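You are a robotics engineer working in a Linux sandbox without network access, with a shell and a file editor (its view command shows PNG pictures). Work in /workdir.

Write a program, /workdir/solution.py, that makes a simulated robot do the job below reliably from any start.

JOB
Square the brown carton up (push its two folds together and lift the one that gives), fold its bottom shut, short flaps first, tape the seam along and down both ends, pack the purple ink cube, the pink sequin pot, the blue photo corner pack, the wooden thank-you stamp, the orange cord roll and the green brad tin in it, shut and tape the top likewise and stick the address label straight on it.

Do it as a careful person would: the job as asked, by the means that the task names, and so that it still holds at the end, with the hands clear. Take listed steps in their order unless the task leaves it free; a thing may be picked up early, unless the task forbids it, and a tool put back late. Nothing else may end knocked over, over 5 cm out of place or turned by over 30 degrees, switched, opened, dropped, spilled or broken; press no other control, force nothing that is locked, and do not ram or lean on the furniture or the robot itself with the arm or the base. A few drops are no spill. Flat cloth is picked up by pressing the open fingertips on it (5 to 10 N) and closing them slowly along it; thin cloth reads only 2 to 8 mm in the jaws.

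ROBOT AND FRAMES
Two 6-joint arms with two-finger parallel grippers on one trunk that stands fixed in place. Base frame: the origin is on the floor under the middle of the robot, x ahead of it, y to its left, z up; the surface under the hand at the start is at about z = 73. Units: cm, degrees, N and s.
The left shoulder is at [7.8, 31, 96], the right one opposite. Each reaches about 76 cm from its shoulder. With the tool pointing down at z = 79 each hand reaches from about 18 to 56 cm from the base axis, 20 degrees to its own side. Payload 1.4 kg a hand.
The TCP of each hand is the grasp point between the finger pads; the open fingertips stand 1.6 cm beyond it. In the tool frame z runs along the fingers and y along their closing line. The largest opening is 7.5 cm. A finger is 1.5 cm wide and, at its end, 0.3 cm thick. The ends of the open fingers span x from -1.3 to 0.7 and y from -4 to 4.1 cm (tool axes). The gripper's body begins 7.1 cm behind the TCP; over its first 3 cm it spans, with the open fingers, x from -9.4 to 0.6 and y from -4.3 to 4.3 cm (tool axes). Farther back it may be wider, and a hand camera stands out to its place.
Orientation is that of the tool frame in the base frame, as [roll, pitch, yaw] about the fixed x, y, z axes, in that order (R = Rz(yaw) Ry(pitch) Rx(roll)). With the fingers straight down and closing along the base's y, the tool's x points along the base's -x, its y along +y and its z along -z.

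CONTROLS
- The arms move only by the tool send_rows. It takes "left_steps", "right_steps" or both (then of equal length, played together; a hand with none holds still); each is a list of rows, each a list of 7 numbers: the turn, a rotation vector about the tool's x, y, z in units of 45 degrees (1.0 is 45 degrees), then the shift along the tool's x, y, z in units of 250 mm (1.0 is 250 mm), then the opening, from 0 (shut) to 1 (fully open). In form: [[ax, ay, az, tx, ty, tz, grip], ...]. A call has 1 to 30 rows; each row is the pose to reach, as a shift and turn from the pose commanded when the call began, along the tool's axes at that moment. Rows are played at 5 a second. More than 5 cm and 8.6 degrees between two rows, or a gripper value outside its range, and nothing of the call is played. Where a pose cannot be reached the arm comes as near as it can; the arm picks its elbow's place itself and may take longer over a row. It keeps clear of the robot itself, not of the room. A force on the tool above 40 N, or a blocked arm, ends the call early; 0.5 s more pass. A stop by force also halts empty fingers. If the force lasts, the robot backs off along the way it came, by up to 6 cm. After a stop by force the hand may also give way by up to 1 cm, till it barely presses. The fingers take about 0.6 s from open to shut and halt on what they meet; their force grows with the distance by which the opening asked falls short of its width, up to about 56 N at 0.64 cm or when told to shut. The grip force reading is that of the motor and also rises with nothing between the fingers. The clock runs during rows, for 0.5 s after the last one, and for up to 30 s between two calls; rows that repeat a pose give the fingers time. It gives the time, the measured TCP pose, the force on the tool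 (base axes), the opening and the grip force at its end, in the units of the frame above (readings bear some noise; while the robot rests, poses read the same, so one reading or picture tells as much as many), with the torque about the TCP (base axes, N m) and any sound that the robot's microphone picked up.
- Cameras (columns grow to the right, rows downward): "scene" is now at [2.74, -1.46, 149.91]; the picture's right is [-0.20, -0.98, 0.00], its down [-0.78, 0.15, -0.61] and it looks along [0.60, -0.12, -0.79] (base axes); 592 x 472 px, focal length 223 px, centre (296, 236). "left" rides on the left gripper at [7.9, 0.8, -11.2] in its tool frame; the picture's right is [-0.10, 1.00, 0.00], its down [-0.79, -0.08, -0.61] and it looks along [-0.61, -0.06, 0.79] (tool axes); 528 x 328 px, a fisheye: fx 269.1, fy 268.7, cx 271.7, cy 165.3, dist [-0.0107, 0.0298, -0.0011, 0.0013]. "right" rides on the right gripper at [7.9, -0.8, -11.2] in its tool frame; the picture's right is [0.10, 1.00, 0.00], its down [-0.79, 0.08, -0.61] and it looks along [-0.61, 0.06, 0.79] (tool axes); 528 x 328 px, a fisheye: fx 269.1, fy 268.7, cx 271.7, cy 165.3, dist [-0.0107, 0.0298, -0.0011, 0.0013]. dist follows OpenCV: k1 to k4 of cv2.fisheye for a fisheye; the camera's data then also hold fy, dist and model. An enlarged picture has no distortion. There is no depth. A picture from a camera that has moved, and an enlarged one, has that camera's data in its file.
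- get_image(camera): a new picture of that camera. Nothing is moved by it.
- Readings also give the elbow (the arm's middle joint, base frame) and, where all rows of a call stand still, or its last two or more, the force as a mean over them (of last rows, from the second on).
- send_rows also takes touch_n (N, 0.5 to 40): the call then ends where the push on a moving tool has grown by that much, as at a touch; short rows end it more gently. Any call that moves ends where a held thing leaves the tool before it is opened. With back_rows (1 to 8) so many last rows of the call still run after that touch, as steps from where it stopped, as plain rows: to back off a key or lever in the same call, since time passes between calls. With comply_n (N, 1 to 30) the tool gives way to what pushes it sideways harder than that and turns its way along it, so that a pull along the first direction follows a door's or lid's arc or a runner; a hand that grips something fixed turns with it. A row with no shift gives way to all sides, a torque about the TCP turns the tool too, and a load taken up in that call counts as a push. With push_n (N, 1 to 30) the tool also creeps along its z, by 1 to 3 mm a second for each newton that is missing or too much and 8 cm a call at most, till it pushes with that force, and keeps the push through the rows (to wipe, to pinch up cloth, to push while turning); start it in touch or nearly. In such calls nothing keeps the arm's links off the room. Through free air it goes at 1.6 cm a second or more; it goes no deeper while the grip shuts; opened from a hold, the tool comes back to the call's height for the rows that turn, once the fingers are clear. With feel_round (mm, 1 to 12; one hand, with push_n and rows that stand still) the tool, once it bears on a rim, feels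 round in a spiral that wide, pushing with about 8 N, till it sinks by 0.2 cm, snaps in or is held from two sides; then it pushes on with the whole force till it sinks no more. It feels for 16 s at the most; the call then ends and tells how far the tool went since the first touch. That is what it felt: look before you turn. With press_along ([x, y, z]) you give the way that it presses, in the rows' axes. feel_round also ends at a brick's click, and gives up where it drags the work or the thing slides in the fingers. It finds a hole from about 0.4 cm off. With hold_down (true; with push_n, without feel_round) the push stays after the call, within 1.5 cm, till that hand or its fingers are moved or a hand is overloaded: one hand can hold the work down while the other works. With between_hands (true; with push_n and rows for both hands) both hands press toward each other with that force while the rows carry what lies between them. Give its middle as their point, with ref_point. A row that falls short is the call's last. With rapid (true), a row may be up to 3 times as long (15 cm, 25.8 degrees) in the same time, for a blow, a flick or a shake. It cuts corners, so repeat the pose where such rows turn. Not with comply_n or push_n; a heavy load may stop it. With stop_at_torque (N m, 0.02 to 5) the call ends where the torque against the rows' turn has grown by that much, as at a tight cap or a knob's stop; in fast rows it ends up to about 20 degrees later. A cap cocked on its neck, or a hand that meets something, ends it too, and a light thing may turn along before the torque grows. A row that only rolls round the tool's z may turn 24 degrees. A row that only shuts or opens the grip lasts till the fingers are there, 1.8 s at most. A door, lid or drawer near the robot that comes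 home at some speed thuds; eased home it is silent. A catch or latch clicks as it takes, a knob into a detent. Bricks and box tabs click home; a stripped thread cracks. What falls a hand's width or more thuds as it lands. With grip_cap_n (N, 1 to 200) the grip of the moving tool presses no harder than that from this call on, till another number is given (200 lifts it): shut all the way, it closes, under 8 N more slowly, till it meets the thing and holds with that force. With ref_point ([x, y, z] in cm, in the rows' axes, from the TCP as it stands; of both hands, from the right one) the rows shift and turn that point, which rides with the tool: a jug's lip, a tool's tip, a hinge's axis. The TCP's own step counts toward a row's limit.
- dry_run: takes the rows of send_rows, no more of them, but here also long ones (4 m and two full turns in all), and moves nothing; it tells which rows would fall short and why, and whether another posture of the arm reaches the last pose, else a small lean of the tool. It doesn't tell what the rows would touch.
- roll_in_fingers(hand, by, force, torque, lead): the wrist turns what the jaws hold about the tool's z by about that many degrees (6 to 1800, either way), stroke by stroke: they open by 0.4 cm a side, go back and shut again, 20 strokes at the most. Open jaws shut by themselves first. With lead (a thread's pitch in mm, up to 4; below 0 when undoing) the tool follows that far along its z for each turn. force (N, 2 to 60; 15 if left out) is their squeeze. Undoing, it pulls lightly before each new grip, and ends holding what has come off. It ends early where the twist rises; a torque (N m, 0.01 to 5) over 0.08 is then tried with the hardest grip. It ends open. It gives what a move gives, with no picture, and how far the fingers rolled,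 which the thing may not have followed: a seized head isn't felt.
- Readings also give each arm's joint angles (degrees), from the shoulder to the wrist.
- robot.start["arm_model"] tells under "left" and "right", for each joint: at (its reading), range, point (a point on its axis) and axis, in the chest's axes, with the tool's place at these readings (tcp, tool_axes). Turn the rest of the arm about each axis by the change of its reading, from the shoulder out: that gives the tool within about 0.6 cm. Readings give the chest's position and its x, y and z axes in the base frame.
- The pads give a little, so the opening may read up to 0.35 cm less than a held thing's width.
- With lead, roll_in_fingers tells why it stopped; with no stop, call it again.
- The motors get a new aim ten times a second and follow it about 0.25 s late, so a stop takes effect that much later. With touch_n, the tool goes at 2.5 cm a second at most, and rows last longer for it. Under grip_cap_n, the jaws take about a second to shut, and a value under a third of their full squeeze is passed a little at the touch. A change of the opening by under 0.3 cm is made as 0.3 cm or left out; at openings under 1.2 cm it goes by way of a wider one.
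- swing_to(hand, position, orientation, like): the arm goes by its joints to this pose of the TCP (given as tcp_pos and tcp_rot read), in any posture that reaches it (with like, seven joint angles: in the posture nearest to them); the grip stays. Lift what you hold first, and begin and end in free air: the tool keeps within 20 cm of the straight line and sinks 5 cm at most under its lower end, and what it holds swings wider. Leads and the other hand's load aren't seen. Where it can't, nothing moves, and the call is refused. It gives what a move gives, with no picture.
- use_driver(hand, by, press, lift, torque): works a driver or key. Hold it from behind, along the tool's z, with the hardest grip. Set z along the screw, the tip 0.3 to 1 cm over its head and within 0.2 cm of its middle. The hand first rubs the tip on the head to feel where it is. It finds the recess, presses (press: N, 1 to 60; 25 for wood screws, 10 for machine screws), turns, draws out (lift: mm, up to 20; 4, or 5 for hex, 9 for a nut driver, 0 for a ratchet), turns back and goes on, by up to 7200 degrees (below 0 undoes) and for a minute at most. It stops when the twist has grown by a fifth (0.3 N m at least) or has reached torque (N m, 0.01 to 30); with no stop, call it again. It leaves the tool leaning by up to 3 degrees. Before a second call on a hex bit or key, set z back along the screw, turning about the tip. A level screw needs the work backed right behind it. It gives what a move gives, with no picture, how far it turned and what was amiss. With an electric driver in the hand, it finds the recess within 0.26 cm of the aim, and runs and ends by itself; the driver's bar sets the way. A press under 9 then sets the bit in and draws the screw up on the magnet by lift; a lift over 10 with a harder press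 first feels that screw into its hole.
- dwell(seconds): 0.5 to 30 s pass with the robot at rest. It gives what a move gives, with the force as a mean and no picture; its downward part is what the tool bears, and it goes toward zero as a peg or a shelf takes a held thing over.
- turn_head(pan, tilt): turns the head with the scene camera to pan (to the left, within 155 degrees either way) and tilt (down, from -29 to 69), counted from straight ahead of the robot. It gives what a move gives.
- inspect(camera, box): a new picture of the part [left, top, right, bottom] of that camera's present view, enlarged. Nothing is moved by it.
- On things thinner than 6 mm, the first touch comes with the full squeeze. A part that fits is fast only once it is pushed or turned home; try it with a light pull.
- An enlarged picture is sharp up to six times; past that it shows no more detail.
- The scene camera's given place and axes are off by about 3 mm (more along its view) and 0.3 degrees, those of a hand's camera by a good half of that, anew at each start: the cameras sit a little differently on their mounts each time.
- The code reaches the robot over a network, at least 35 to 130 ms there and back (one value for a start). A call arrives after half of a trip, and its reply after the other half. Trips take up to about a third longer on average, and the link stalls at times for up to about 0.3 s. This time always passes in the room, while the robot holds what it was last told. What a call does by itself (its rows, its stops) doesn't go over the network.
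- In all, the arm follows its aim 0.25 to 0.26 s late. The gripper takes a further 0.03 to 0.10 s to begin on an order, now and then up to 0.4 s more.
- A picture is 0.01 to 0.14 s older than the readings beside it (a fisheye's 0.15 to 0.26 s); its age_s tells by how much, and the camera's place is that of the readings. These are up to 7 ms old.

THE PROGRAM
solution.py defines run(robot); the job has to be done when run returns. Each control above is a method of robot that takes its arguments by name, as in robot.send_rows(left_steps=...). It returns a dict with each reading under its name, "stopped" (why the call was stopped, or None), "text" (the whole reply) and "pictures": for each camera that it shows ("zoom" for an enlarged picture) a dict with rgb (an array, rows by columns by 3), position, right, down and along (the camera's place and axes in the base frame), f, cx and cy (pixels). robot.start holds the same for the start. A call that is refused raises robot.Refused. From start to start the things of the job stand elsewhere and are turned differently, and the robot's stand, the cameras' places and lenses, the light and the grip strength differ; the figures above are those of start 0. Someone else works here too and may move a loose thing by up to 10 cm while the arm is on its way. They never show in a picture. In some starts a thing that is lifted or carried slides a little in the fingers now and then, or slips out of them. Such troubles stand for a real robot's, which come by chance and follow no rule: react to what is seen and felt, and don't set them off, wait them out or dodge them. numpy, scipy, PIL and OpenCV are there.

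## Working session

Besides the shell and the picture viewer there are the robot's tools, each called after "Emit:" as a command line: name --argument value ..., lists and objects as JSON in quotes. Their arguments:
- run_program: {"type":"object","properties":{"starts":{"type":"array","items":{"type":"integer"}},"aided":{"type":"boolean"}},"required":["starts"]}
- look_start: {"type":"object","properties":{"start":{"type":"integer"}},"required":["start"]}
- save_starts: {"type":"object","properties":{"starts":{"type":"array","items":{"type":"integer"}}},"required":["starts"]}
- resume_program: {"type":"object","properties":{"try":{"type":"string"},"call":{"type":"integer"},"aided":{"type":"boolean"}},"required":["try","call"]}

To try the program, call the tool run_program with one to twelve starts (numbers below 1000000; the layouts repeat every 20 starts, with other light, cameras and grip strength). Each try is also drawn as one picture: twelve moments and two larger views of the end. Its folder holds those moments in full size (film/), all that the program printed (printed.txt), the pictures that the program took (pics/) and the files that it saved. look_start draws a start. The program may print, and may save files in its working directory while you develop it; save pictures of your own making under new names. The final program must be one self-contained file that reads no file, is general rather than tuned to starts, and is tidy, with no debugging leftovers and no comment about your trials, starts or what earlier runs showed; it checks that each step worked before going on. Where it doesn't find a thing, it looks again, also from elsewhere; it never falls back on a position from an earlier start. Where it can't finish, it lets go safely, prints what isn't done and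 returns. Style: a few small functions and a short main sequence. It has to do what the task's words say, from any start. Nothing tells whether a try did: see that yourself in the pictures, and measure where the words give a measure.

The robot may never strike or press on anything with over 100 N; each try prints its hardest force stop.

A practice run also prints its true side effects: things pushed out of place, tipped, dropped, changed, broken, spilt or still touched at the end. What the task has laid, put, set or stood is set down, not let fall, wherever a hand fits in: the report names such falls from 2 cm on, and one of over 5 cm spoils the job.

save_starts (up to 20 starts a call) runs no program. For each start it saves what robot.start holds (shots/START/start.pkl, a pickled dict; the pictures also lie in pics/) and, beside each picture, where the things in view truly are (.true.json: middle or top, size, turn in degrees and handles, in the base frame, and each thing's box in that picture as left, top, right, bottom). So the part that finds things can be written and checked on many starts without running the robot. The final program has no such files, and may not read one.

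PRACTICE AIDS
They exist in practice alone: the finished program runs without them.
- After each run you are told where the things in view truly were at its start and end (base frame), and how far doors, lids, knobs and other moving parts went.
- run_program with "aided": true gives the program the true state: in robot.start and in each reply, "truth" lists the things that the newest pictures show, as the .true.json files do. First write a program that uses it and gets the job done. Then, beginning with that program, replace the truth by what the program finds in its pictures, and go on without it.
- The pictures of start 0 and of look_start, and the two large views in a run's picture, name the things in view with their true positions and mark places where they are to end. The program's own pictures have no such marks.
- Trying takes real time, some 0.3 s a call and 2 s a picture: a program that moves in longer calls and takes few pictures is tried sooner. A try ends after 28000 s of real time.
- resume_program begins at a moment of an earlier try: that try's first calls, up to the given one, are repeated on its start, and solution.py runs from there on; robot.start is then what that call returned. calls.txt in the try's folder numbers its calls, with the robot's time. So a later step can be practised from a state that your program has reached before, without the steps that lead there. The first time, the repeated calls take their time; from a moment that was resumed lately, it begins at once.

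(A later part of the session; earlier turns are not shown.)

Emit:
run_program --starts '[3,4,9,17]' --aided true

```text
start 3: the program ran to its end; ended at 333 s after 202 calls; force stops 1, the hardest at 48 N; side effects: none; picture: runs/099_start3/film.png
truly, at the start (base frame, cm): brown carton middle [40.4, -26.4, 73.2], turned -75.0 degrees; purple ink cube middle [43.9, 1.3, 74.6], turned 89.0 degrees; brown carton inside top [36.1, -27.6, 80.8], turned -75.0 degrees; pink sequin pot middle [43.5, 8.9, 74.8], turned 94.0 degrees; blue photo corner pack middle [43.0, 16.5, 74.7], turned 90.0 degrees; wooden thank-you stamp middle [36.3, 0.9, 74.7], turned 95.0 degrees; orange cord roll middle [35.9, 8.5, 74.9], turned 91.0 degrees; green brad tin middle [35.4, 16.0, 74.5], turned 96.0 degrees; address label middle [56.6, 9.0, 80.5], turned -103.0 degrees; supplies tray middle [39.7, 8.7, 73.5], turned 93.0 degrees; brown carton left bottom flap middle [31.3, -25.2, 73.8], turned to 0.0 degrees (shut 90.0, open 0.0); brown carton left wall middle [39.5, -23.0, 73.8], turned to 2.0 degrees (shut 90.0, open 0.0); brown carton front bottom flap middle [31.8, -28.7, 73.2], turned to 0.0 degrees (shut 90.0, open 0.0); brown carton left top flap middle [47.7, -20.8, 73.8], turned to 0.0 degrees (shut 90.0, open 0.0); brown carton front top flap middle [49.0, -24.1, 73.2], turned to 0.0 degrees (shut 90.0, open 0.0); brown carton back bottom flap middle [35.7, -43.2, 74.1], turned to 0.0 degrees (shut 90.0, open 0.0)
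truly, at the end (base frame, cm): brown carton middle [40.2, -26.5, 73.2], turned -78.0 degrees; purple ink cube middle [43.9, 1.3, 74.6], turned 89.0 degrees; brown carton inside top [35.9, -27.4, 80.8], turned -78.0 degrees; pink sequin pot middle [43.5, 8.9, 74.8], turned 94.0 degrees; blue photo corner pack middle [43.0, 16.5, 74.7], turned 90.0 degrees; wooden thank-you stamp middle [36.3, 0.9, 74.7], turned 95.0 degrees; orange cord roll middle [35.9, 8.5, 74.9], turned 91.0 degrees; green brad tin middle [35.4, 16.0, 74.5], turned 96.0 degrees; address label middle [56.6, 9.0, 80.5], turned -103.0 degrees; brown carton back wall middle [43.3, -41.1, 74.1], turned to 178.0 degrees (shut 90.0, open 0.0); brown carton left wall middle [39.5, -23.0, 73.8], turned to 2.0 degrees (shut 90.0, open 0.0); teal tape gun middle [48.9, -59.1, 75.9], turned 2.0 degrees; brown carton left bottom flap middle [31.2, -24.7, 73.8], turned to 0.0 degrees (shut 90.0, open 0.0); brown carton back bottom flap middle [34.6, -42.9, 74.1], turned to 0.0 degrees (shut 90.0, open 0.0); brown carton back top flap middle [52.0, -39.3, 74.1], turned to 0.0 degrees (shut 90.0, open 0.0); brown carton left top flap middle [47.8, -21.3, 73.8], turned to 0.0 degrees (shut 90.0, open 0.0)
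truly, parts that move: brown carton left bottom flap turns from 90 (shut) to 0 (open) degrees: 0 at the start, 0 to 0 on the way, 0 at the end; brown carton left wall turns from 90 (shut) to 0 (open) degrees: 2 at the start, 2 to 10.3 on the way, 2 at the end; brown carton front bottom flap turns from 90 (shut) to 0 (open) degrees: 0 at the start, 0 to 0 on the way, 0 at the end; brown carton left top flap turns from 90 (shut) to 0 (open) degrees: 0 at the start, 0 to 0 on the way, 0 at the end; brown carton front top flap turns from 90 (shut) to 0 (open) degrees: 0 at the start, 0 to 0 on the way, 0 at the end; brown carton back bottom flap turns from 90 (shut) to 0 (open) degrees: 0 at the start, 0 to 0 on the way, 0 at the end; brown carton back wall turns from 90 (shut) to 0 (open) degrees: 178 at the start, 169.7 to 178 on the way, 178 at the end; window handle turns from 0 (shut) to 90 (open) degrees: 0 at the start, 0 to 0 on the way, 0 at the end
floor [73.37 73.39] 0.9:13/12 0.7:16/14 1.1:13/12 0.55:no/23 0.8:13/12 1.0:13/13

start 4: the program ran to its end; ended at 343 s after 209 calls; force stops 0; side effects: none; picture: runs/099_start4/film.png
truly, at the start (base frame, cm): purple ink cube middle [38.9, 21.3, 74.6], turned -97.0 degrees; brown carton inside top [44.4, -13.0, 80.8], turned -90.0 degrees; pink sequin pot middle [38.5, 13.7, 74.8], turned -92.0 degrees; blue photo corner pack middle [38.1, 6.1, 74.7], turned -96.0 degrees; wooden thank-you stamp middle [46.4, 20.9, 74.7], turned -91.0 degrees; orange cord roll middle [46.1, 13.3, 74.9], turned -95.0 degrees; green brad tin middle [45.7, 5.8, 74.5], turned -90.0 degrees; address label middle [61.4, 14.3, 80.5], turned -110.0 degrees; brown carton front bottom flap middle [39.9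, -13.0, 73.2], turned to 0.0 degrees (shut 90.0, open 0.0); brown carton left bottom flap middle [40.3, -9.5, 73.8], turned to 0.0 degrees (shut 90.0, open 0.0); supplies tray middle [42.3, 13.5, 73.5], turned -93.0 degrees; brown carton back bottom flap middle [40.0, -28.0, 74.1], turned to 0.0 degrees (shut 90.0, open 0.0); brown carton left wall middle [48.8, -9.5, 73.8], turned to 2.0 degrees (shut 90.0, open 0.0); brown carton back wall middle [48.9, -28.0, 74.1], turned to 178.0 degrees (shut 90.0, open 0.0); brown carton left top flap middle [57.3, -9.5, 73.8], turned to 0.0 degrees (shut 90.0, open 0.0); brown carton front top flap middle [57.7, -13.0, 73.2], turned to 0.0 degrees (shut 90.0, open 0.0)
truly, at the end (base frame, cm): brown carton middle [50.1, -13.6, 73.2], turned -97.0 degrees; purple ink cube middle [38.9, 21.3, 74.6], turned -97.0 degrees; brown carton inside top [45.7, -13.0, 80.8], turned -97.0 degrees; pink sequin pot middle [38.5, 13.7, 74.8], turned -92.0 degrees; blue photo corner pack middle [38.1, 6.1, 74.7], turned -96.0 degrees; wooden thank-you stamp middle [46.4, 20.9, 74.7], turned -91.0 degrees; orange cord roll middle [46.1, 13.3, 74.9], turned -95.0 degrees; green brad tin middle [45.7, 5.8, 74.5], turned -90.0 degrees; address label middle [61.4, 14.3, 80.5], turned -110.0 degrees; brown carton back wall middle [48.3, -28.5, 74.1], turned to 178.0 degrees (shut 90.0, open 0.0); brown carton left wall middle [50.5, -10.1, 73.8], turned to 2.0 degrees (shut 90.0, open 0.0); brown carton back top flap middle [57.1, -29.5, 74.1], turned to 0.3 degrees (shut 90.0, open 0.0); brown carton left bottom flap middle [42.1, -9.1, 73.8], turned to 0.0 degrees (shut 90.0, open 0.0); brown carton right bottom flap middle [39.4, -30.9,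 73.4], turned to 0.0 degrees (shut 90.0, open 0.0); brown carton left top flap middle [58.9, -11.1, 73.8], turned to 0.0 degrees (shut 90.0, open 0.0); brown carton back bottom flap middle [39.5, -27.4, 74.1], turned to 0.3 degrees (shut 90.0, open 0.0)
truly, parts that move: brown carton front bottom flap turns from 90 (shut) to 0 (open) degrees: 0 at the start, 0 to 0 on the way, 0 at the end; brown carton left bottom flap turns from 90 (shut) to 0 (open) degrees: 0 at the start, 0 to 0 on the way, 0 at the end; brown carton back bottom flap turns from 90 (shut) to 0 (open) degrees: 0 at the start, 0 to 0.3 on the way, 0.3 at the end; brown carton left wall turns from 90 (shut) to 0 (open) degrees: 2 at the start, 2 to 7.2 on the way, 2 at the end; brown carton back wall turns from 90 (shut) to 0 (open) degrees: 178 at the start, 172.8 to 178 on the way, 178 at the end; brown carton left top flap turns from 90 (shut) to 0 (open) degrees: 0 at the start, 0 to 0 on the way, 0 at the end; brown carton front top flap turns from 90 (shut) to 0 (open) degrees: 0 at the start, 0 to 0.1 on the way, 0 at the end; window handle turns from 0 (shut) to 90 (open) degrees: 0 at the start, 0 to 0 on the way, 0 at the end
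floor [73.09 72.82] 0.9:13/11 0.7:no/20 1.1:13/10 0.55:no/20 0.8:no/1 1.0:no/1

start 9: the program ran to its end; ended at 359 s after 229 calls; force stops 0; side effects: swap carton back is still touched; swap label is still touched; picture: runs/099_start9/film.png
truly, at the start (base frame, cm): purple ink cube middle [40.5, 21.8, 74.6], turned -109.0 degrees; brown carton inside top [51.0, -12.4, 80.8], turned -112.0 degrees; pink sequin pot middle [38.5, 14.4, 74.8], turned -104.0 degrees; blue photo corner pack middle [36.5, 7.1, 74.7], turned -108.0 degrees; wooden thank-you stamp middle [47.8, 19.8, 74.7], turned -103.0 degrees; orange cord roll middle [45.8, 12.4, 74.9], turned -107.0 degrees; green brad tin middle [43.9, 5.1, 74.5], turned -102.0 degrees; address label middle [59.2, 7.5, 80.5], turned -95.0 degrees; brown carton back bottom flap middle [41.3, -24.6, 74.1], turned to 0.0 degrees (shut 90.0, open 0.0); brown carton right bottom flap middle [40.3, -28.0, 73.4], turned to -0.0 degrees (shut 90.0, open 0.0); brown carton front bottom flap middle [46.9, -10.7, 73.2], turned to 0.0 degrees (shut 90.0, open 0.0); brown carton back wall middle [49.5, -27.9, 74.1], turned to 178.0 degrees (shut 90.0, open 0.0); brown carton left bottom flap middle [48.6, -7.6, 73.8], turned to 0.0 degrees (shut 90.0, open 0.0); supplies tray middle [42.2, 13.4, 73.5], turned -105.0 degrees; brown carton left wall middle [56.5, -10.8, 73.8], turned to 2.0 degrees (shut 90.0, open 0.0); brown carton back top flap middle [57.8, -31.3, 74.1], turned to 0.0 degrees (shut 90.0, open 0.0)
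truly, at the end (base frame, cm): brown carton middle [56.9, -11.3, 73.6], turned -113.0 degrees; purple ink cube middle [40.5, 21.8, 74.6], turned -109.0 degrees; brown carton inside top [52.7, -9.8, 81.2], turned -113.0 degrees; pink sequin pot middle [38.5, 14.4, 74.8], turned -104.0 degrees; blue photo corner pack middle [36.5, 7.1, 74.7], turned -108.0 degrees; wooden thank-you stamp middle [47.8, 19.8, 74.7], turned -103.0 degrees; orange cord roll middle [45.8, 12.4, 74.9], turned -107.0 degrees; green brad tin middle [43.9, 5.1, 74.5], turned -102.0 degrees; address label middle [59.2, 7.6, 80.5], turned -96.0 degrees; brown carton back wall middle [51.2, -25.2, 73.9], turned to 178.0 degrees (shut 90.0, open 0.0); brown carton left bottom flap middle [50.4, -4.8, 74.3], turned to 0.0 degrees (shut 90.0, open 0.0); brown carton back bottom flap middle [43.0, -21.7, 73.9], turned to 0.0 degrees (shut 90.0, open 0.0); brown carton left wall middle [58.3, -8.1, 74.3], turned to 2.0 degrees (shut 90.0, open 0.0); label feeder middle [61.8, 7.3, 76.7], turned -96.0 degrees; brown carton front bottom flap middle [48.7, -7.9, 73.6], turned to 0.0 degrees (shut 90.0, open 0.0); brown carton back top flap middle [59.4, -28.6, 73.9], turned to 0.0 degrees (shut 90.0, open 0.0)
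truly, parts that move: brown carton back bottom flap turns from 90 (shut) to 0 (open) degrees: 0 at the start, 0 to 0 on the way, 0 at the end; brown carton right bottom flap turns from 90 (shut) to 0 (open) degrees: -0 at the start, -0 to -0 on the way, -0 at the end; brown carton front bottom flap turns from 90 (shut) to 0 (open) degrees: 0 at the start, 0 to 0 on the way, 0 at the end; brown carton back wall turns from 90 (shut) to 0 (open) degrees: 178 at the start, 168 to 178 on the way, 178 at the end; brown carton left bottom flap turns from 90 (shut) to 0 (open) degrees: 0 at the start, 0 to 0 on the way, 0 at the end; brown carton left wall turns from 90 (shut) to 0 (open) degrees: 2 at the start, 2 to 12 on the way, 2 at the end; brown carton back top flap turns from 90 (shut) to 0 (open) degrees: 0 at the start, 0 to 0 on the way, 0 at the end; window handle turns from 0 (shut) to 90 (open) degrees: 0 at the start, 0 to 0 on the way, 0 at the end
floor [76.6  73.06] 0.9:no/1 0.7:16/15 1.1:no/0 0.55:no/1 0.8:no/3 1.0:no/1

start 17: the program ran to its end; ended at 323 s after 193 calls; force stops 0; side effects: swap carton is still touched; picture: runs/099_start17/film.png
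truly, at the start (base frame, cm): brown carton middle [35.0, -24.9, 73.2], turned -107.0 degrees; purple ink cube middle [29.6, 1.9, 74.6], turned 64.0 degrees; brown carton inside top [30.8, -23.6, 80.8], turned -107.0 degrees; pink sequin pot middle [32.4, 8.9, 74.8], turned 69.0 degrees; blue photo corner pack middle [35.3, 16.0, 74.7], turned 65.0 degrees; wooden thank-you stamp middle [22.5, 4.8, 74.7], turned 70.0 degrees; orange cord roll middle [25.4, 11.8, 74.9], turned 66.0 degrees; green brad tin middle [28.3, 18.9, 74.5], turned 71.0 degrees; address label middle [46.5, 9.2, 80.5], turned -98.0 degrees; supplies tray middle [28.9, 10.4, 73.5], turned 68.0 degrees; brown carton left wall middle [36.1, -21.6, 73.8], turned to 2.0 degrees (shut 90.0, open 0.0); brown carton left bottom flap middle [27.9, -19.1, 73.8], turned to 0.0 degrees (shut 90.0, open 0.0); brown carton front bottom flap middle [26.5, -22.3, 73.2], turned to 0.0 degrees (shut 90.0, open 0.0); brown carton left top flap middle [44.2, -24.1, 73.8], turned to 0.0 degrees (shut 90.0, open 0.0); brown carton front top flap middle [43.5, -27.5, 73.2], turned to 0.0 degrees (shut 90.0, open 0.0); label feeder middle [49.1, 8.9, 76.7], turned -98.0 degrees
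truly, at the end (base frame, cm): brown carton middle [34.6, -23.9, 73.2], turned -109.0 degrees; purple ink cube middle [29.6, 1.9, 74.6], turned 64.0 degrees; brown carton inside top [30.4, -22.4, 80.9], turned -109.0 degrees; pink sequin pot middle [32.4, 8.9, 74.8], turned 69.0 degrees; blue photo corner pack middle [35.3, 16.0, 74.7], turned 65.0 degrees; wooden thank-you stamp middle [22.5, 4.8, 74.7], turned 70.0 degrees; orange cord roll middle [25.4, 11.8, 74.9], turned 66.0 degrees; green brad tin middle [28.3, 18.9, 74.5], turned 71.0 degrees; address label middle [46.5, 9.2, 80.5], turned -98.0 degrees; brown carton left wall middle [35.8, -20.5, 73.8], turned to 2.0 degrees (shut 90.0, open 0.0); brown carton right wall middle [28.6, -41.4, 73.4], turned to 2.0 degrees (shut 90.0, open 0.0); brown carton back top flap middle [38.1, -40.9, 74.1], turned to -0.1 degrees (shut 90.0, open 0.0); brown carton left bottom flap middle [27.7, -17.8, 73.8], turned to 0.0 degrees (shut 90.0, open 0.0); brown carton back wall middle [29.7, -38.0, 74.1], turned to 178.0 degrees (shut 90.0, open 0.0); brown carton left top flap middle [43.8, -23.3, 73.8], turned to 0.0 degrees (shut 90.0, open 0.0); teal tape gun middle [38.3, -60.7, 75.9], turned -2.0 degrees
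truly, parts that move: brown carton left wall turns from 90 (shut) to 0 (open) degrees: 2 at the start, 2 to 11.5 on the way, 2 at the end; brown carton left bottom flap turns from 90 (shut) to 0 (open) degrees: 0 at the start, 0 to 0 on the way, 0 at the end; brown carton front bottom flap turns from 90 (shut) to 0 (open) degrees: 0 at the start, 0 to 0.1 on the way, 0.1 at the end; brown carton left top flap turns from 90 (shut) to 0 (open) degrees: 0 at the start, 0 to 0 on the way, 0 at the end; brown carton front top flap turns from 90 (shut) to 0 (open) degrees: 0 at the start, 0 to 0 on the way, 0 at the end; window handle turns from 0 (shut) to 90 (open) degrees: 0 at the start, 0 to 0 on the way, 0 at the end; brown carton back wall turns from 90 (shut) to 0 (open) degrees: 178 at the start, 168.5 to 178 on the way, 178 at the end; brown carton back bottom flap turns from 90 (shut) to 0 (open) degrees: 0 at the start, 0 to 0 on the way, 0 at the end
floor [72.96 73.3 ] 0.9:13/11 0.7:25/21 1.1:10/11 0.55:13/12 0.8:10/10 1.0:10/9
```

```bash
cd /workdir; ls; wc -l core.py cam.py see.py box.py job.py tape.py items.py label.py cal.py main.py aid.py dj.py tdev.py; cat mk.sh
```

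```text
aid.py
box.py
c1.py
c2.py
cal.py
cam.py
core.py
dj.py
g1.py
h4.py
items.py
job.py
k1.py
k2.py
k3.py
k4.py
label.py
last.sh
lb1.py
main.py
mk.sh
mont.py
off.py
offplan.py
old
pics
pk1.py
rooms
runs
s2.py
see.py
shots
solution.py
start0
t0.py
t1.py
t2.py
t3.py
t4.py
t5.py
t6.py
tape.py
tdev.py
v2.py
v3.py
v4.py
v5.py
v6.py
  314 core.py
   51 cam.py
  149 see.py
  136 box.py
  345 job.py
  208 tape.py
  182 items.py
  101 label.py
  107 cal.py
   47 main.py
   55 aid.py
   35 dj.py
    6 tdev.py
 1736 total
#!/bin/bash
cat core.py aid.py cam.py see.py box.py job.py tape.py items.py label.py cal.py main.py dj.py tdev.py "$@" | grep -v '^from \(base\|dev\|col\|core\|aid\|cam\|see\|job\|box\|tape\|items\|label\|cal\|main\|tdev\|dj\) import' > /workdir/solution.py; cd /workdir; python3 -c "import solution"
```

```bash
cd /workdir; cat core.py cam.py
```

```text
import collections
import itertools

import cv2
import numpy as np
from scipy import ndimage, optimize
from scipy.spatial.transform import Rotation

X, Y, Z = np.eye(3)
TABLE = 73.0
HANDS = ("left", "right")
SIDE = {"left": 1, "right": -1}


class Failed(Exception):
    """A step of the job did not work."""


# ---------------------------------------------------------------- geometry

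def vec(*values):
    return np.array(values, float)


def unit(v):
    return v / np.linalg.norm(v, axis=-1, keepdims=True)


def rot(axis, degrees):
    return Rotation.from_rotvec(np.multiply.outer(np.radians(degrees), axis)).as_matrix()


def turn_between(a, b):
    return np.degrees(Rotation.from_matrix(a.T @ b).magnitude())


def sin(degrees):
    return np.sin(np.radians(degrees))


def cos(degrees):
    return np.cos(np.radians(degrees))


def heading(v):
    return np.degrees(np.arctan2(v[..., 1], v[..., 0]))


def wrap(degrees, period=360):
    return (degrees + period / 2) % period - period / 2


DOWN = rot(Y, 180)


def tool(yaw=0, lean=0, pitch=0, roll=0):
    """Fingers down, rolled, their tips pitched ahead and leant to the left, all turned by yaw."""
    return rot(Z, yaw) @ rot(X, lean) @ rot(Y, -pitch) @ DOWN @ rot(Z, roll)


# ---------------------------------------------------------------- the arms' model

LIMITS = vec((-148, 173), (-88, 118), (2, 175), (-88, 88), (2, 178), (-118, 118))
STIFFNESS = vec(250, 250, 250, 12.5, 12.5, 10)
UPPER_ARM, FOREARM, WRIST_LINK, WRIST = 26.4, 25.224, 7.4, vec(-4.4, 0, -16.63)
TRIM = {hand: np.zeros(9) for hand in HANDS}  # what each arm's readings lack: six joint angles and a shift
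AS_READ = np.zeros(9)
PARK = {"left": vec(-10, -35, 120, 75, 90, 0), "right": vec(-65, -20, 110, 70, 90, 0)}


def forward(hand, q, trim=None):
    """Tool position and axes, and points along the arm, for arrays of joint angles."""
    s, trim = -SIDE[hand], TRIM[hand] if trim is None else trim
    q1, q2, q3, q4, q5, q6 = np.moveaxis((q + trim[:6])[..., None], -2, 0)
    out, across = cos(q1) * X + sin(s * q1) * Y, cos(q1) * Y - sin(s * q1) * X

    def rising(angle):
        return cos(angle) * out + sin(angle) * Z

    shoulder = vec(6, -30 * s, 96) + trim[6:] + 2 * out
    elbow = shoulder + UPPER_ARM * rising(90 - q2)
    joint = elbow + FOREARM * rising(103.76 - q2 - q3)
    link, up = rising(90 - q2 - q3 - q4), rising(180 - q2 - q3 - q4)
    wrist = joint + WRIST_LINK * link
    z = sin(q5) * link + s * cos(q5) * across
    x = np.cross(up, z) * sin(s * q6) - up * cos(q6)
    axes = np.stack([x, np.cross(z, x), z], -1)
    back = elbow + 5 * rising(180 - q2 - q3)
    arm = [wrist, wrist + 5.5 * up, joint, (joint + wrist + 5 * up) / 2, (elbow + back) / 2]
    arm += [joint + (back - joint) * t for t in (.25, .5, .75)]
    return wrist - axes @ WRIST, axes, np.stack(arm, -2)


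def inverse(hand, p, axes, trim=None):
    """Joint angles for arrays of tool poses, and the degrees left to the nearest limit."""
    s, trim = -SIDE[hand], TRIM[hand] if trim is None else trim
    w = p + axes @ WRIST - vec(6, -30 * s, 96) - trim[6:]
    out = unit(w * (1, 1, 0))
    x, y, z = np.moveaxis(axes, -1, 0)
    pitch = np.degrees(np.arctan2(-z[..., 2], (z * out).sum(-1)))
    up = sin(pitch)[..., None] * out + cos(pitch)[..., None] * Z
    r = (w * out).sum(-1) - 2 - WRIST_LINK * cos(pitch)
    h = w[..., 2] + WRIST_LINK * sin(pitch)
    d = np.hypot(r, h)
    bend = np.arccos(np.clip((d * d + UPPER_ARM ** 2 - FOREARM ** 2) / (2 * d * UPPER_ARM), -1, 1))
    q2 = 90 - np.degrees(np.arctan2(h, r) + bend)
    q3 = 103.76 - q2 - np.degrees(np.arctan2(h - UPPER_ARM * cos(q2), r - UPPER_ARM * sin(q2)))
    q5 = np.degrees(np.arccos(np.clip(s * (z * np.cross(Z, out)).sum(-1), -1, 1)))
    q6 = np.degrees(np.arctan2(s * (y * up).sum(-1), -(x * up).sum(-1)))
    q = np.stack([s * heading(w), q2, q3, wrap(pitch - q2 - q3 + 90), q5, q6], -1) - trim[:6]
    margin = np.minimum(q - LIMITS[:, 0], LIMITS[:, 1] - q).min(-1)
    return q, np.minimum(margin, (51.2 - d) * 10)


def retrimmed(hand, pose, old, new):
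    """A tool pose that holds for the old trim, as it is for the new one."""
    q = inverse(hand, *pose[:2], old)[0]
    before, after = forward(hand, q, old), forward(hand, q, new)
    return pose[0] + after[0] - before[0], after[1] @ before[1].T @ pose[1]


def braced(hand, p, axes, *loads):
    """The pose to command so that the soft arm stays at (p, axes) while it exerts (force, tool point) loads."""
    q = inverse(hand, p, axes)[0]
    places, frames, _ = forward(hand, q + np.degrees(1e-4) * np.eye(6))
    torque = sum((places + frames @ at - p - axes @ at) @ force for force, at in loads) * 100
    return forward(hand, np.clip(q + np.degrees(torque / STIFFNESS), LIMITS[:, 0] + .5, LIMITS[:, 1] - .5))[:2]


def balls(hand, q, grip, extra=()):
    """The arm and the hand, without the fingertips, as balls: their middles and radii."""
    p, axes, arm = forward(hand, q)
    parts = [(-4.4, 0, -10, 3.1), (-4.4, 0, -13, 3.1), (-8.2, 0, -9.3, 1.7), (8, 0, -11.7, 2), (3.5, 0, -11.7, 1)]
    parts += [(x, y, -7, 1.3) for x in (-8.4, -4.4, -.6) for y in (-3.1, 0, 3.1)]
    for s, (x, z, radius) in itertools.product((1, -1), ((-8.3, -5.8, 1.3), (-.7, -5.8, 1.3), (-4.6, -3.6, .9), (-.4, -3.3, .9))):
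        parts.append((x, s * (grip * 3.75 + radius), z, radius))
    parts = np.array(parts + list(extra))
    middles = p[..., None, :] + np.einsum("...ij,kj->...ki", axes, parts[:, :3])
    return np.concatenate([middles, arm], -2), np.concatenate([parts[:, 3], (3.3, 4.2, 4.5, 4, 6, 4, 4.2, 4.5)])


def block(middle, half, axes=np.eye(3), rounding=0.0):
    return np.asarray(middle, float), np.asarray(half, float), axes, rounding


BODY = [block((0, 0, 83.5), (17.2, 45, 5)), block((0, 0, 120), (0, 0, 40), rounding=3.5),
        block((6, 30, 92), (0, 0, 5), rounding=6), block((6, -30, 92), (0, 0, 5), rounding=6)]


def arm_blocks(hand, poses, extra=(), spare=3.0):
    """The room that an arm claims from the other one in these poses."""
    return [block(middle, (0, 0, 0), rounding=radius + spare) for pose in poses
            for middle, radius in zip(*balls(hand, inverse(hand, *pose)[0], .4, extra))]


def clearance(middles, radii, blocks):
    """The least gap between the balls and the blocks."""
    points, gap = np.array(middles.reshape(-1, 3).T, np.float32, order="C"), np.inf
    for middle, half, axes, rounding in blocks:
        d = np.abs(np.float32(axes.T) @ points - np.float32(middle @ axes)[:, None]) - np.float32(half)[:, None]
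        gap = np.minimum(gap, np.sqrt((np.maximum(d, 0) ** 2).sum(0)) + np.minimum(d.max(0), 0) - np.float32(rounding))
    return (gap.reshape(middles.shape[:-1]) - radii).min(-1)


def hardship(hand, paths, grip, blocks, extra=(), room=1.5):
    """For each list of poses, how near it comes to the joints' limits or to the blocks: 0 if not at all."""
    q, margin = inverse(hand, *(np.array([[pose[i] for pose in path] for path in paths]) for i in (0, 1)))
    margin, gap = margin.min(-1), clearance(*balls(hand, q, grip, extra), blocks).min(-1)
    LAST["margin"], LAST["gap"] = margin, gap
    return (np.maximum(0, 15 - margin) * 2 + np.maximum(0, 4 - margin) * 50
            + np.maximum(0, room - gap) * 30 + np.maximum(0, .4 - gap) * 200)


def easiest(hand, options, poses, grip, blocks, cost=lambda *option: 0, extra=(), room=1.5):
    """Of all combinations of options, the one whose poses(...) keep best within reach and clear of the blocks."""
    options = list(itertools.product(*options))
    scores = hardship(hand, [poses(*option) for option in options], grip, blocks, extra, room)
    best = int(np.argmin(scores + [cost(*option) for option in options]))
    note("easiest", hand, options[best], "margin", LAST["margin"][best].round(), "gap", LAST["gap"][best].round(1))
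    return options[best]


def free_way(hand, start, goal, grip, blocks, extra, seed):
    """Joint angles from start to goal, by way of the posture that keeps the way short and clear."""
    extra = list(extra) + [(-.3, s * grip * 3.75, .6, 1.2) for s in (1, -1)]
    random = np.random.default_rng(seed)
    vias = start + (goal - start) * random.uniform(.1, .9, (240, 1))
    vias += random.normal(size=(240, 6)) * (25, 30, 30, 25, 15, 15) * np.linspace(0, 1.3, 240)[:, None]
    vias = np.clip(vias, LIMITS[:, 0] + (0, 30, 25, 3, 10, 3), LIMITS[:, 1] - (0, 0, 20, 3, 10, 3))[:, None]
    t = np.linspace(0, 1, 13)[1:, None]
    ways = np.concatenate([start + (vias - start) * t, vias + (goal - vias) * t], 1)
    middles, radii = balls(hand, ways, grip, extra)
    length = np.linalg.norm(np.diff(middles[..., [0, -9], :], axis=1), axis=-1).sum((1, 2))
    lack = np.maximum(0, 4 - clearance(middles, radii, blocks))
    cramped = np.maximum(0, 24 - np.linalg.norm(middles[..., -8, :2] - (6, 30 * SIDE[hand]), axis=-1)).max(1)
    cramped += np.maximum(0, 3 - inverse(hand, *forward(hand, ways)[:2])[1]).max(1)
    best = int(np.argmin(length / 2 + (lack ** 2).sum(1) * 3 + lack.max(1) * 30 + cramped * 10))
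    if lack[best].max() > 3: note("TIGHT way", hand, 4 - lack[best].max(), lack[best].argmax())
    return ways[best]


# ---------------------------------------------------------------- moving

class Arms:
    """The robot, with the pose and the grip that each hand was last told."""

    def __init__(self, robot):
        self.robot, self.reading = robot, robot.start
        self.aim = {hand: self.pose(hand) for hand in HANDS}
        self.grip = {hand: min(1.0, self.opening(hand) / 7.5) for hand in HANDS}
        self.load = dict.fromkeys(HANDS, ())

    def call(self, name, **arguments):
        reply = getattr(self.robot, name)(**arguments)
        if "left_tcp_pos" in reply:
            self.reading = reply
        return reply

    def read_pose(self, hand):
        axes = Rotation.from_euler("xyz", self.reading[hand + "_tcp_rot"], degrees=True).as_matrix()
        return np.array(self.reading[hand + "_tcp_pos"], float), axes

    def pose(self, hand):
        return retrimmed(hand, self.read_pose(hand), AS_READ, TRIM[hand])

    def point(self, hand, at):
        p, axes = self.pose(hand)
        return p + axes @ at

    def force(self, hand):
        return np.array(self.reading[hand + "_contact_force"], float)

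    def opening(self, hand):
        return self.reading[hand + "_opening"]

    def heard(self, sound):
        return any(line.startswith("heard") and sound in line for line in self.reading["text"].splitlines())

    def play(self, paths, step=3.0, turn=7.0, **options):
        """Take the hands together through their lists of poses (position, axes[, grip]); False if stopped."""
        count = max(len(path) for path in paths.values())
        rows = {hand: [(*self.aim[hand], self.grip[hand])] for hand in paths}
        for i in range(count):
            legs = {hand: (rows[hand][-1], path[min(i, len(path) - 1)]) for hand, path in paths.items()}
            parts = max(max(np.linalg.norm(b[0] - a[0]) / step, turn_between(a[1], b[1]) / turn) for a, b in legs.values())
            parts = max(1, int(np.ceil(parts)))
            for hand, (a, b) in legs.items():
                swing = Rotation.from_matrix(a[1].T @ b[1]).as_rotvec()
                for t in np.arange(1, parts + 1) / parts:
                    axes = a[1] @ Rotation.from_rotvec(swing * t).as_matrix()
                    rows[hand].append((a[0] + (b[0] - a[0]) * t, axes, b[2] if len(b) > 2 else a[2]))
        check_rows(rows)
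        for first in range(1, len(next(iter(rows.values()))), 30):
            steps = {}
            for hand in paths:
                chunk = rows[hand][first - 1:first + 30]
                (p0, axes0, _), *told = [(*retrimmed(hand, row, TRIM[hand], AS_READ), row[2]) for row in chunk]
                steps[hand + "_steps"] = [
                    [*(Rotation.from_matrix(axes0.T @ axes).as_rotvec(degrees=True) / 45).tolist(),
                     *(axes0.T @ (p - p0) / 25).tolist(), float(grip)] for p, axes, grip in told]
                self.aim[hand], self.grip[hand] = chunk[-1][:2], chunk[-1][2]
            reply = self.call("send_rows", **steps, **options)
            if reply["stopped"] or "out of reach" in reply["text"]:
                note("STOPPED", reply["stopped"] or re.findall(".*out of reach.*", reply["text"]))
                before, self.aim = self.aim, {hand: self.pose(hand) for hand in HANDS}
                for hand in set(HANDS) - set(paths):
                    if np.linalg.norm(before[hand][0] - self.aim[hand][0]) > 1:
                        self.play({hand: [before[hand]]}, 1)
                return False
        return True

    def shift(self, step=3.0, **shifts):
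        return self.play({hand: [(self.aim[hand][0] + by, self.aim[hand][1])] for hand, by in shifts.items()}, step)

    def jaws(self, **grips):
        return self.play({hand: [(*self.aim[hand], grip)] * 3 for hand, grip in grips.items()})

    def travel(self, hand, goal, grip, blocks):
        """Bring a hand through free air, round the blocks and the other arm, to its goal pose."""
        other, = set(HANDS) - {hand}
        blocks = blocks + arm_blocks(other, [self.pose(other)], self.load[other])
        for seed in range(3):
            ends = inverse(hand, *self.aim[hand])[0], inverse(hand, *goal)[0]
            way = free_way(hand, *ends, max(grip, self.grip[hand]), blocks, self.load[hand], seed)
            if self.play({hand: [(*pose, grip) for pose in zip(*forward(hand, way)[:2])]}, 4.3, 7.4):
                return
        raise Failed("an arm does not get through")

    def settle(self, goals, tolerance=.12):
        """Correct the commands for sag and friction until the hands read as at their goals (position, axes)."""
        for _ in range(3):
            errors = {hand: goal[0] - self.pose(hand)[0] for hand, goal in goals.items()}
            errors = {hand: error for hand, error in errors.items() if np.linalg.norm(error) > tolerance}
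            if errors:
                self.shift(**{hand: np.clip(error * .8, -1, 1) for hand, error in errors.items()})

    def track(self, goals, at, offsets):
        """Move to the goals plus the offsets, and add to these what the tools' points `at` still fall short."""
        moved = self.play({hand: [(p + offsets[hand], axes)] for hand, (p, axes) in goals.items()}, 1.5)
        for hand, (p, axes) in goals.items():
            offsets[hand] = offsets[hand] + np.clip(.8 * (p + axes @ at[hand] - self.point(hand, at[hand])), -.8, .8)
        return moved

    def touch_down(self, hand, at, reach=3.0):
        """Lower the hand until the tool's point `at` no longer follows; the height that it then reads."""
        start, free = self.point(hand, at)[2], self.force(hand)[2]
        for depth in np.arange(.3, reach, .3):
            before = self.point(hand, at)[2]
            self.shift(**{hand: -.3 * Z})
            height = self.point(hand, at)[2]
            note("touch", hand[0], round(depth, 1), round(before - height, 2), round(height, 2), self.force(hand))
            if self.force(hand)[2] - free > 2.5 and before - height < .08 and height > start - depth + .2:
                return height
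        raise Failed("a hand did not find the surface under it")
from core import *


# ---------------------------------------------------------------- cameras

def project(picture, points):
    """Pixels (column, row) of points."""
    d = points - picture["position"]
    across, ahead = np.stack([d @ picture["right"], d @ picture["down"]], -1), (d @ picture["along"])[..., None]
    if "dist" not in picture:
        return vec(picture["cx"], picture["cy"]) + picture["f"] * across / ahead
    angle = np.arctan2(np.linalg.norm(across, axis=-1, keepdims=True), ahead)
    radius = angle * np.polyval([*picture["dist"][::-1], 1], angle ** 2)
    return vec(picture["cx"], picture["cy"]) + unit(across) * radius * (picture["f"], picture["fy"])


def carried(picture, old, new):
    """The picture with its camera taken along from an old pose of the hand to a new one."""
    turn = new[1] @ old[1].T
    return dict(picture, position=new[0] + turn @ (picture["position"] - old[0]),
                **{axis: turn @ picture[axis] for axis in ("right", "down", "along")})


def at_height(picture, pixels, z):
    """The points at height z that these pixels show."""
    across = (pixels - vec(picture["cx"], picture["cy"])) / picture["f"]
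    rays = across @ np.array([picture["right"], picture["down"]]) + picture["along"]
    return picture["position"] + rays * (z - picture["position"][2]) / rays[..., 2:]


def corners(middle, half, axes=np.eye(3)):
    return middle + (np.array(list(itertools.product((-1, 1), repeat=3))) * half) @ axes.T


class Eye:
    """The head camera, aimed at the table."""

    def __init__(self, arms):
        self.arms = arms
        arms.call("turn_head", pan=-15, tilt=55)
        self.whole = arms.call("get_image", camera="scene")["pictures"]["scene"]

    def look(self, points):
        """An enlarged picture that holds these points."""
        size = vec(*self.whole["rgb"].shape[1::-1])
        pixels = project(self.whole, points)
        low, high = pixels.min(0), pixels.max(0)
        half = size * np.clip(((high - low) / size).max(), 1 / 6, 1) / 2
        middle = np.clip((low + high) / 2, half, size - half)
        box = np.concatenate([middle - half, middle + half]).round().astype(int).tolist()
        return self.arms.call("inspect", camera="scene", box=box)["pictures"]["zoom"]
```

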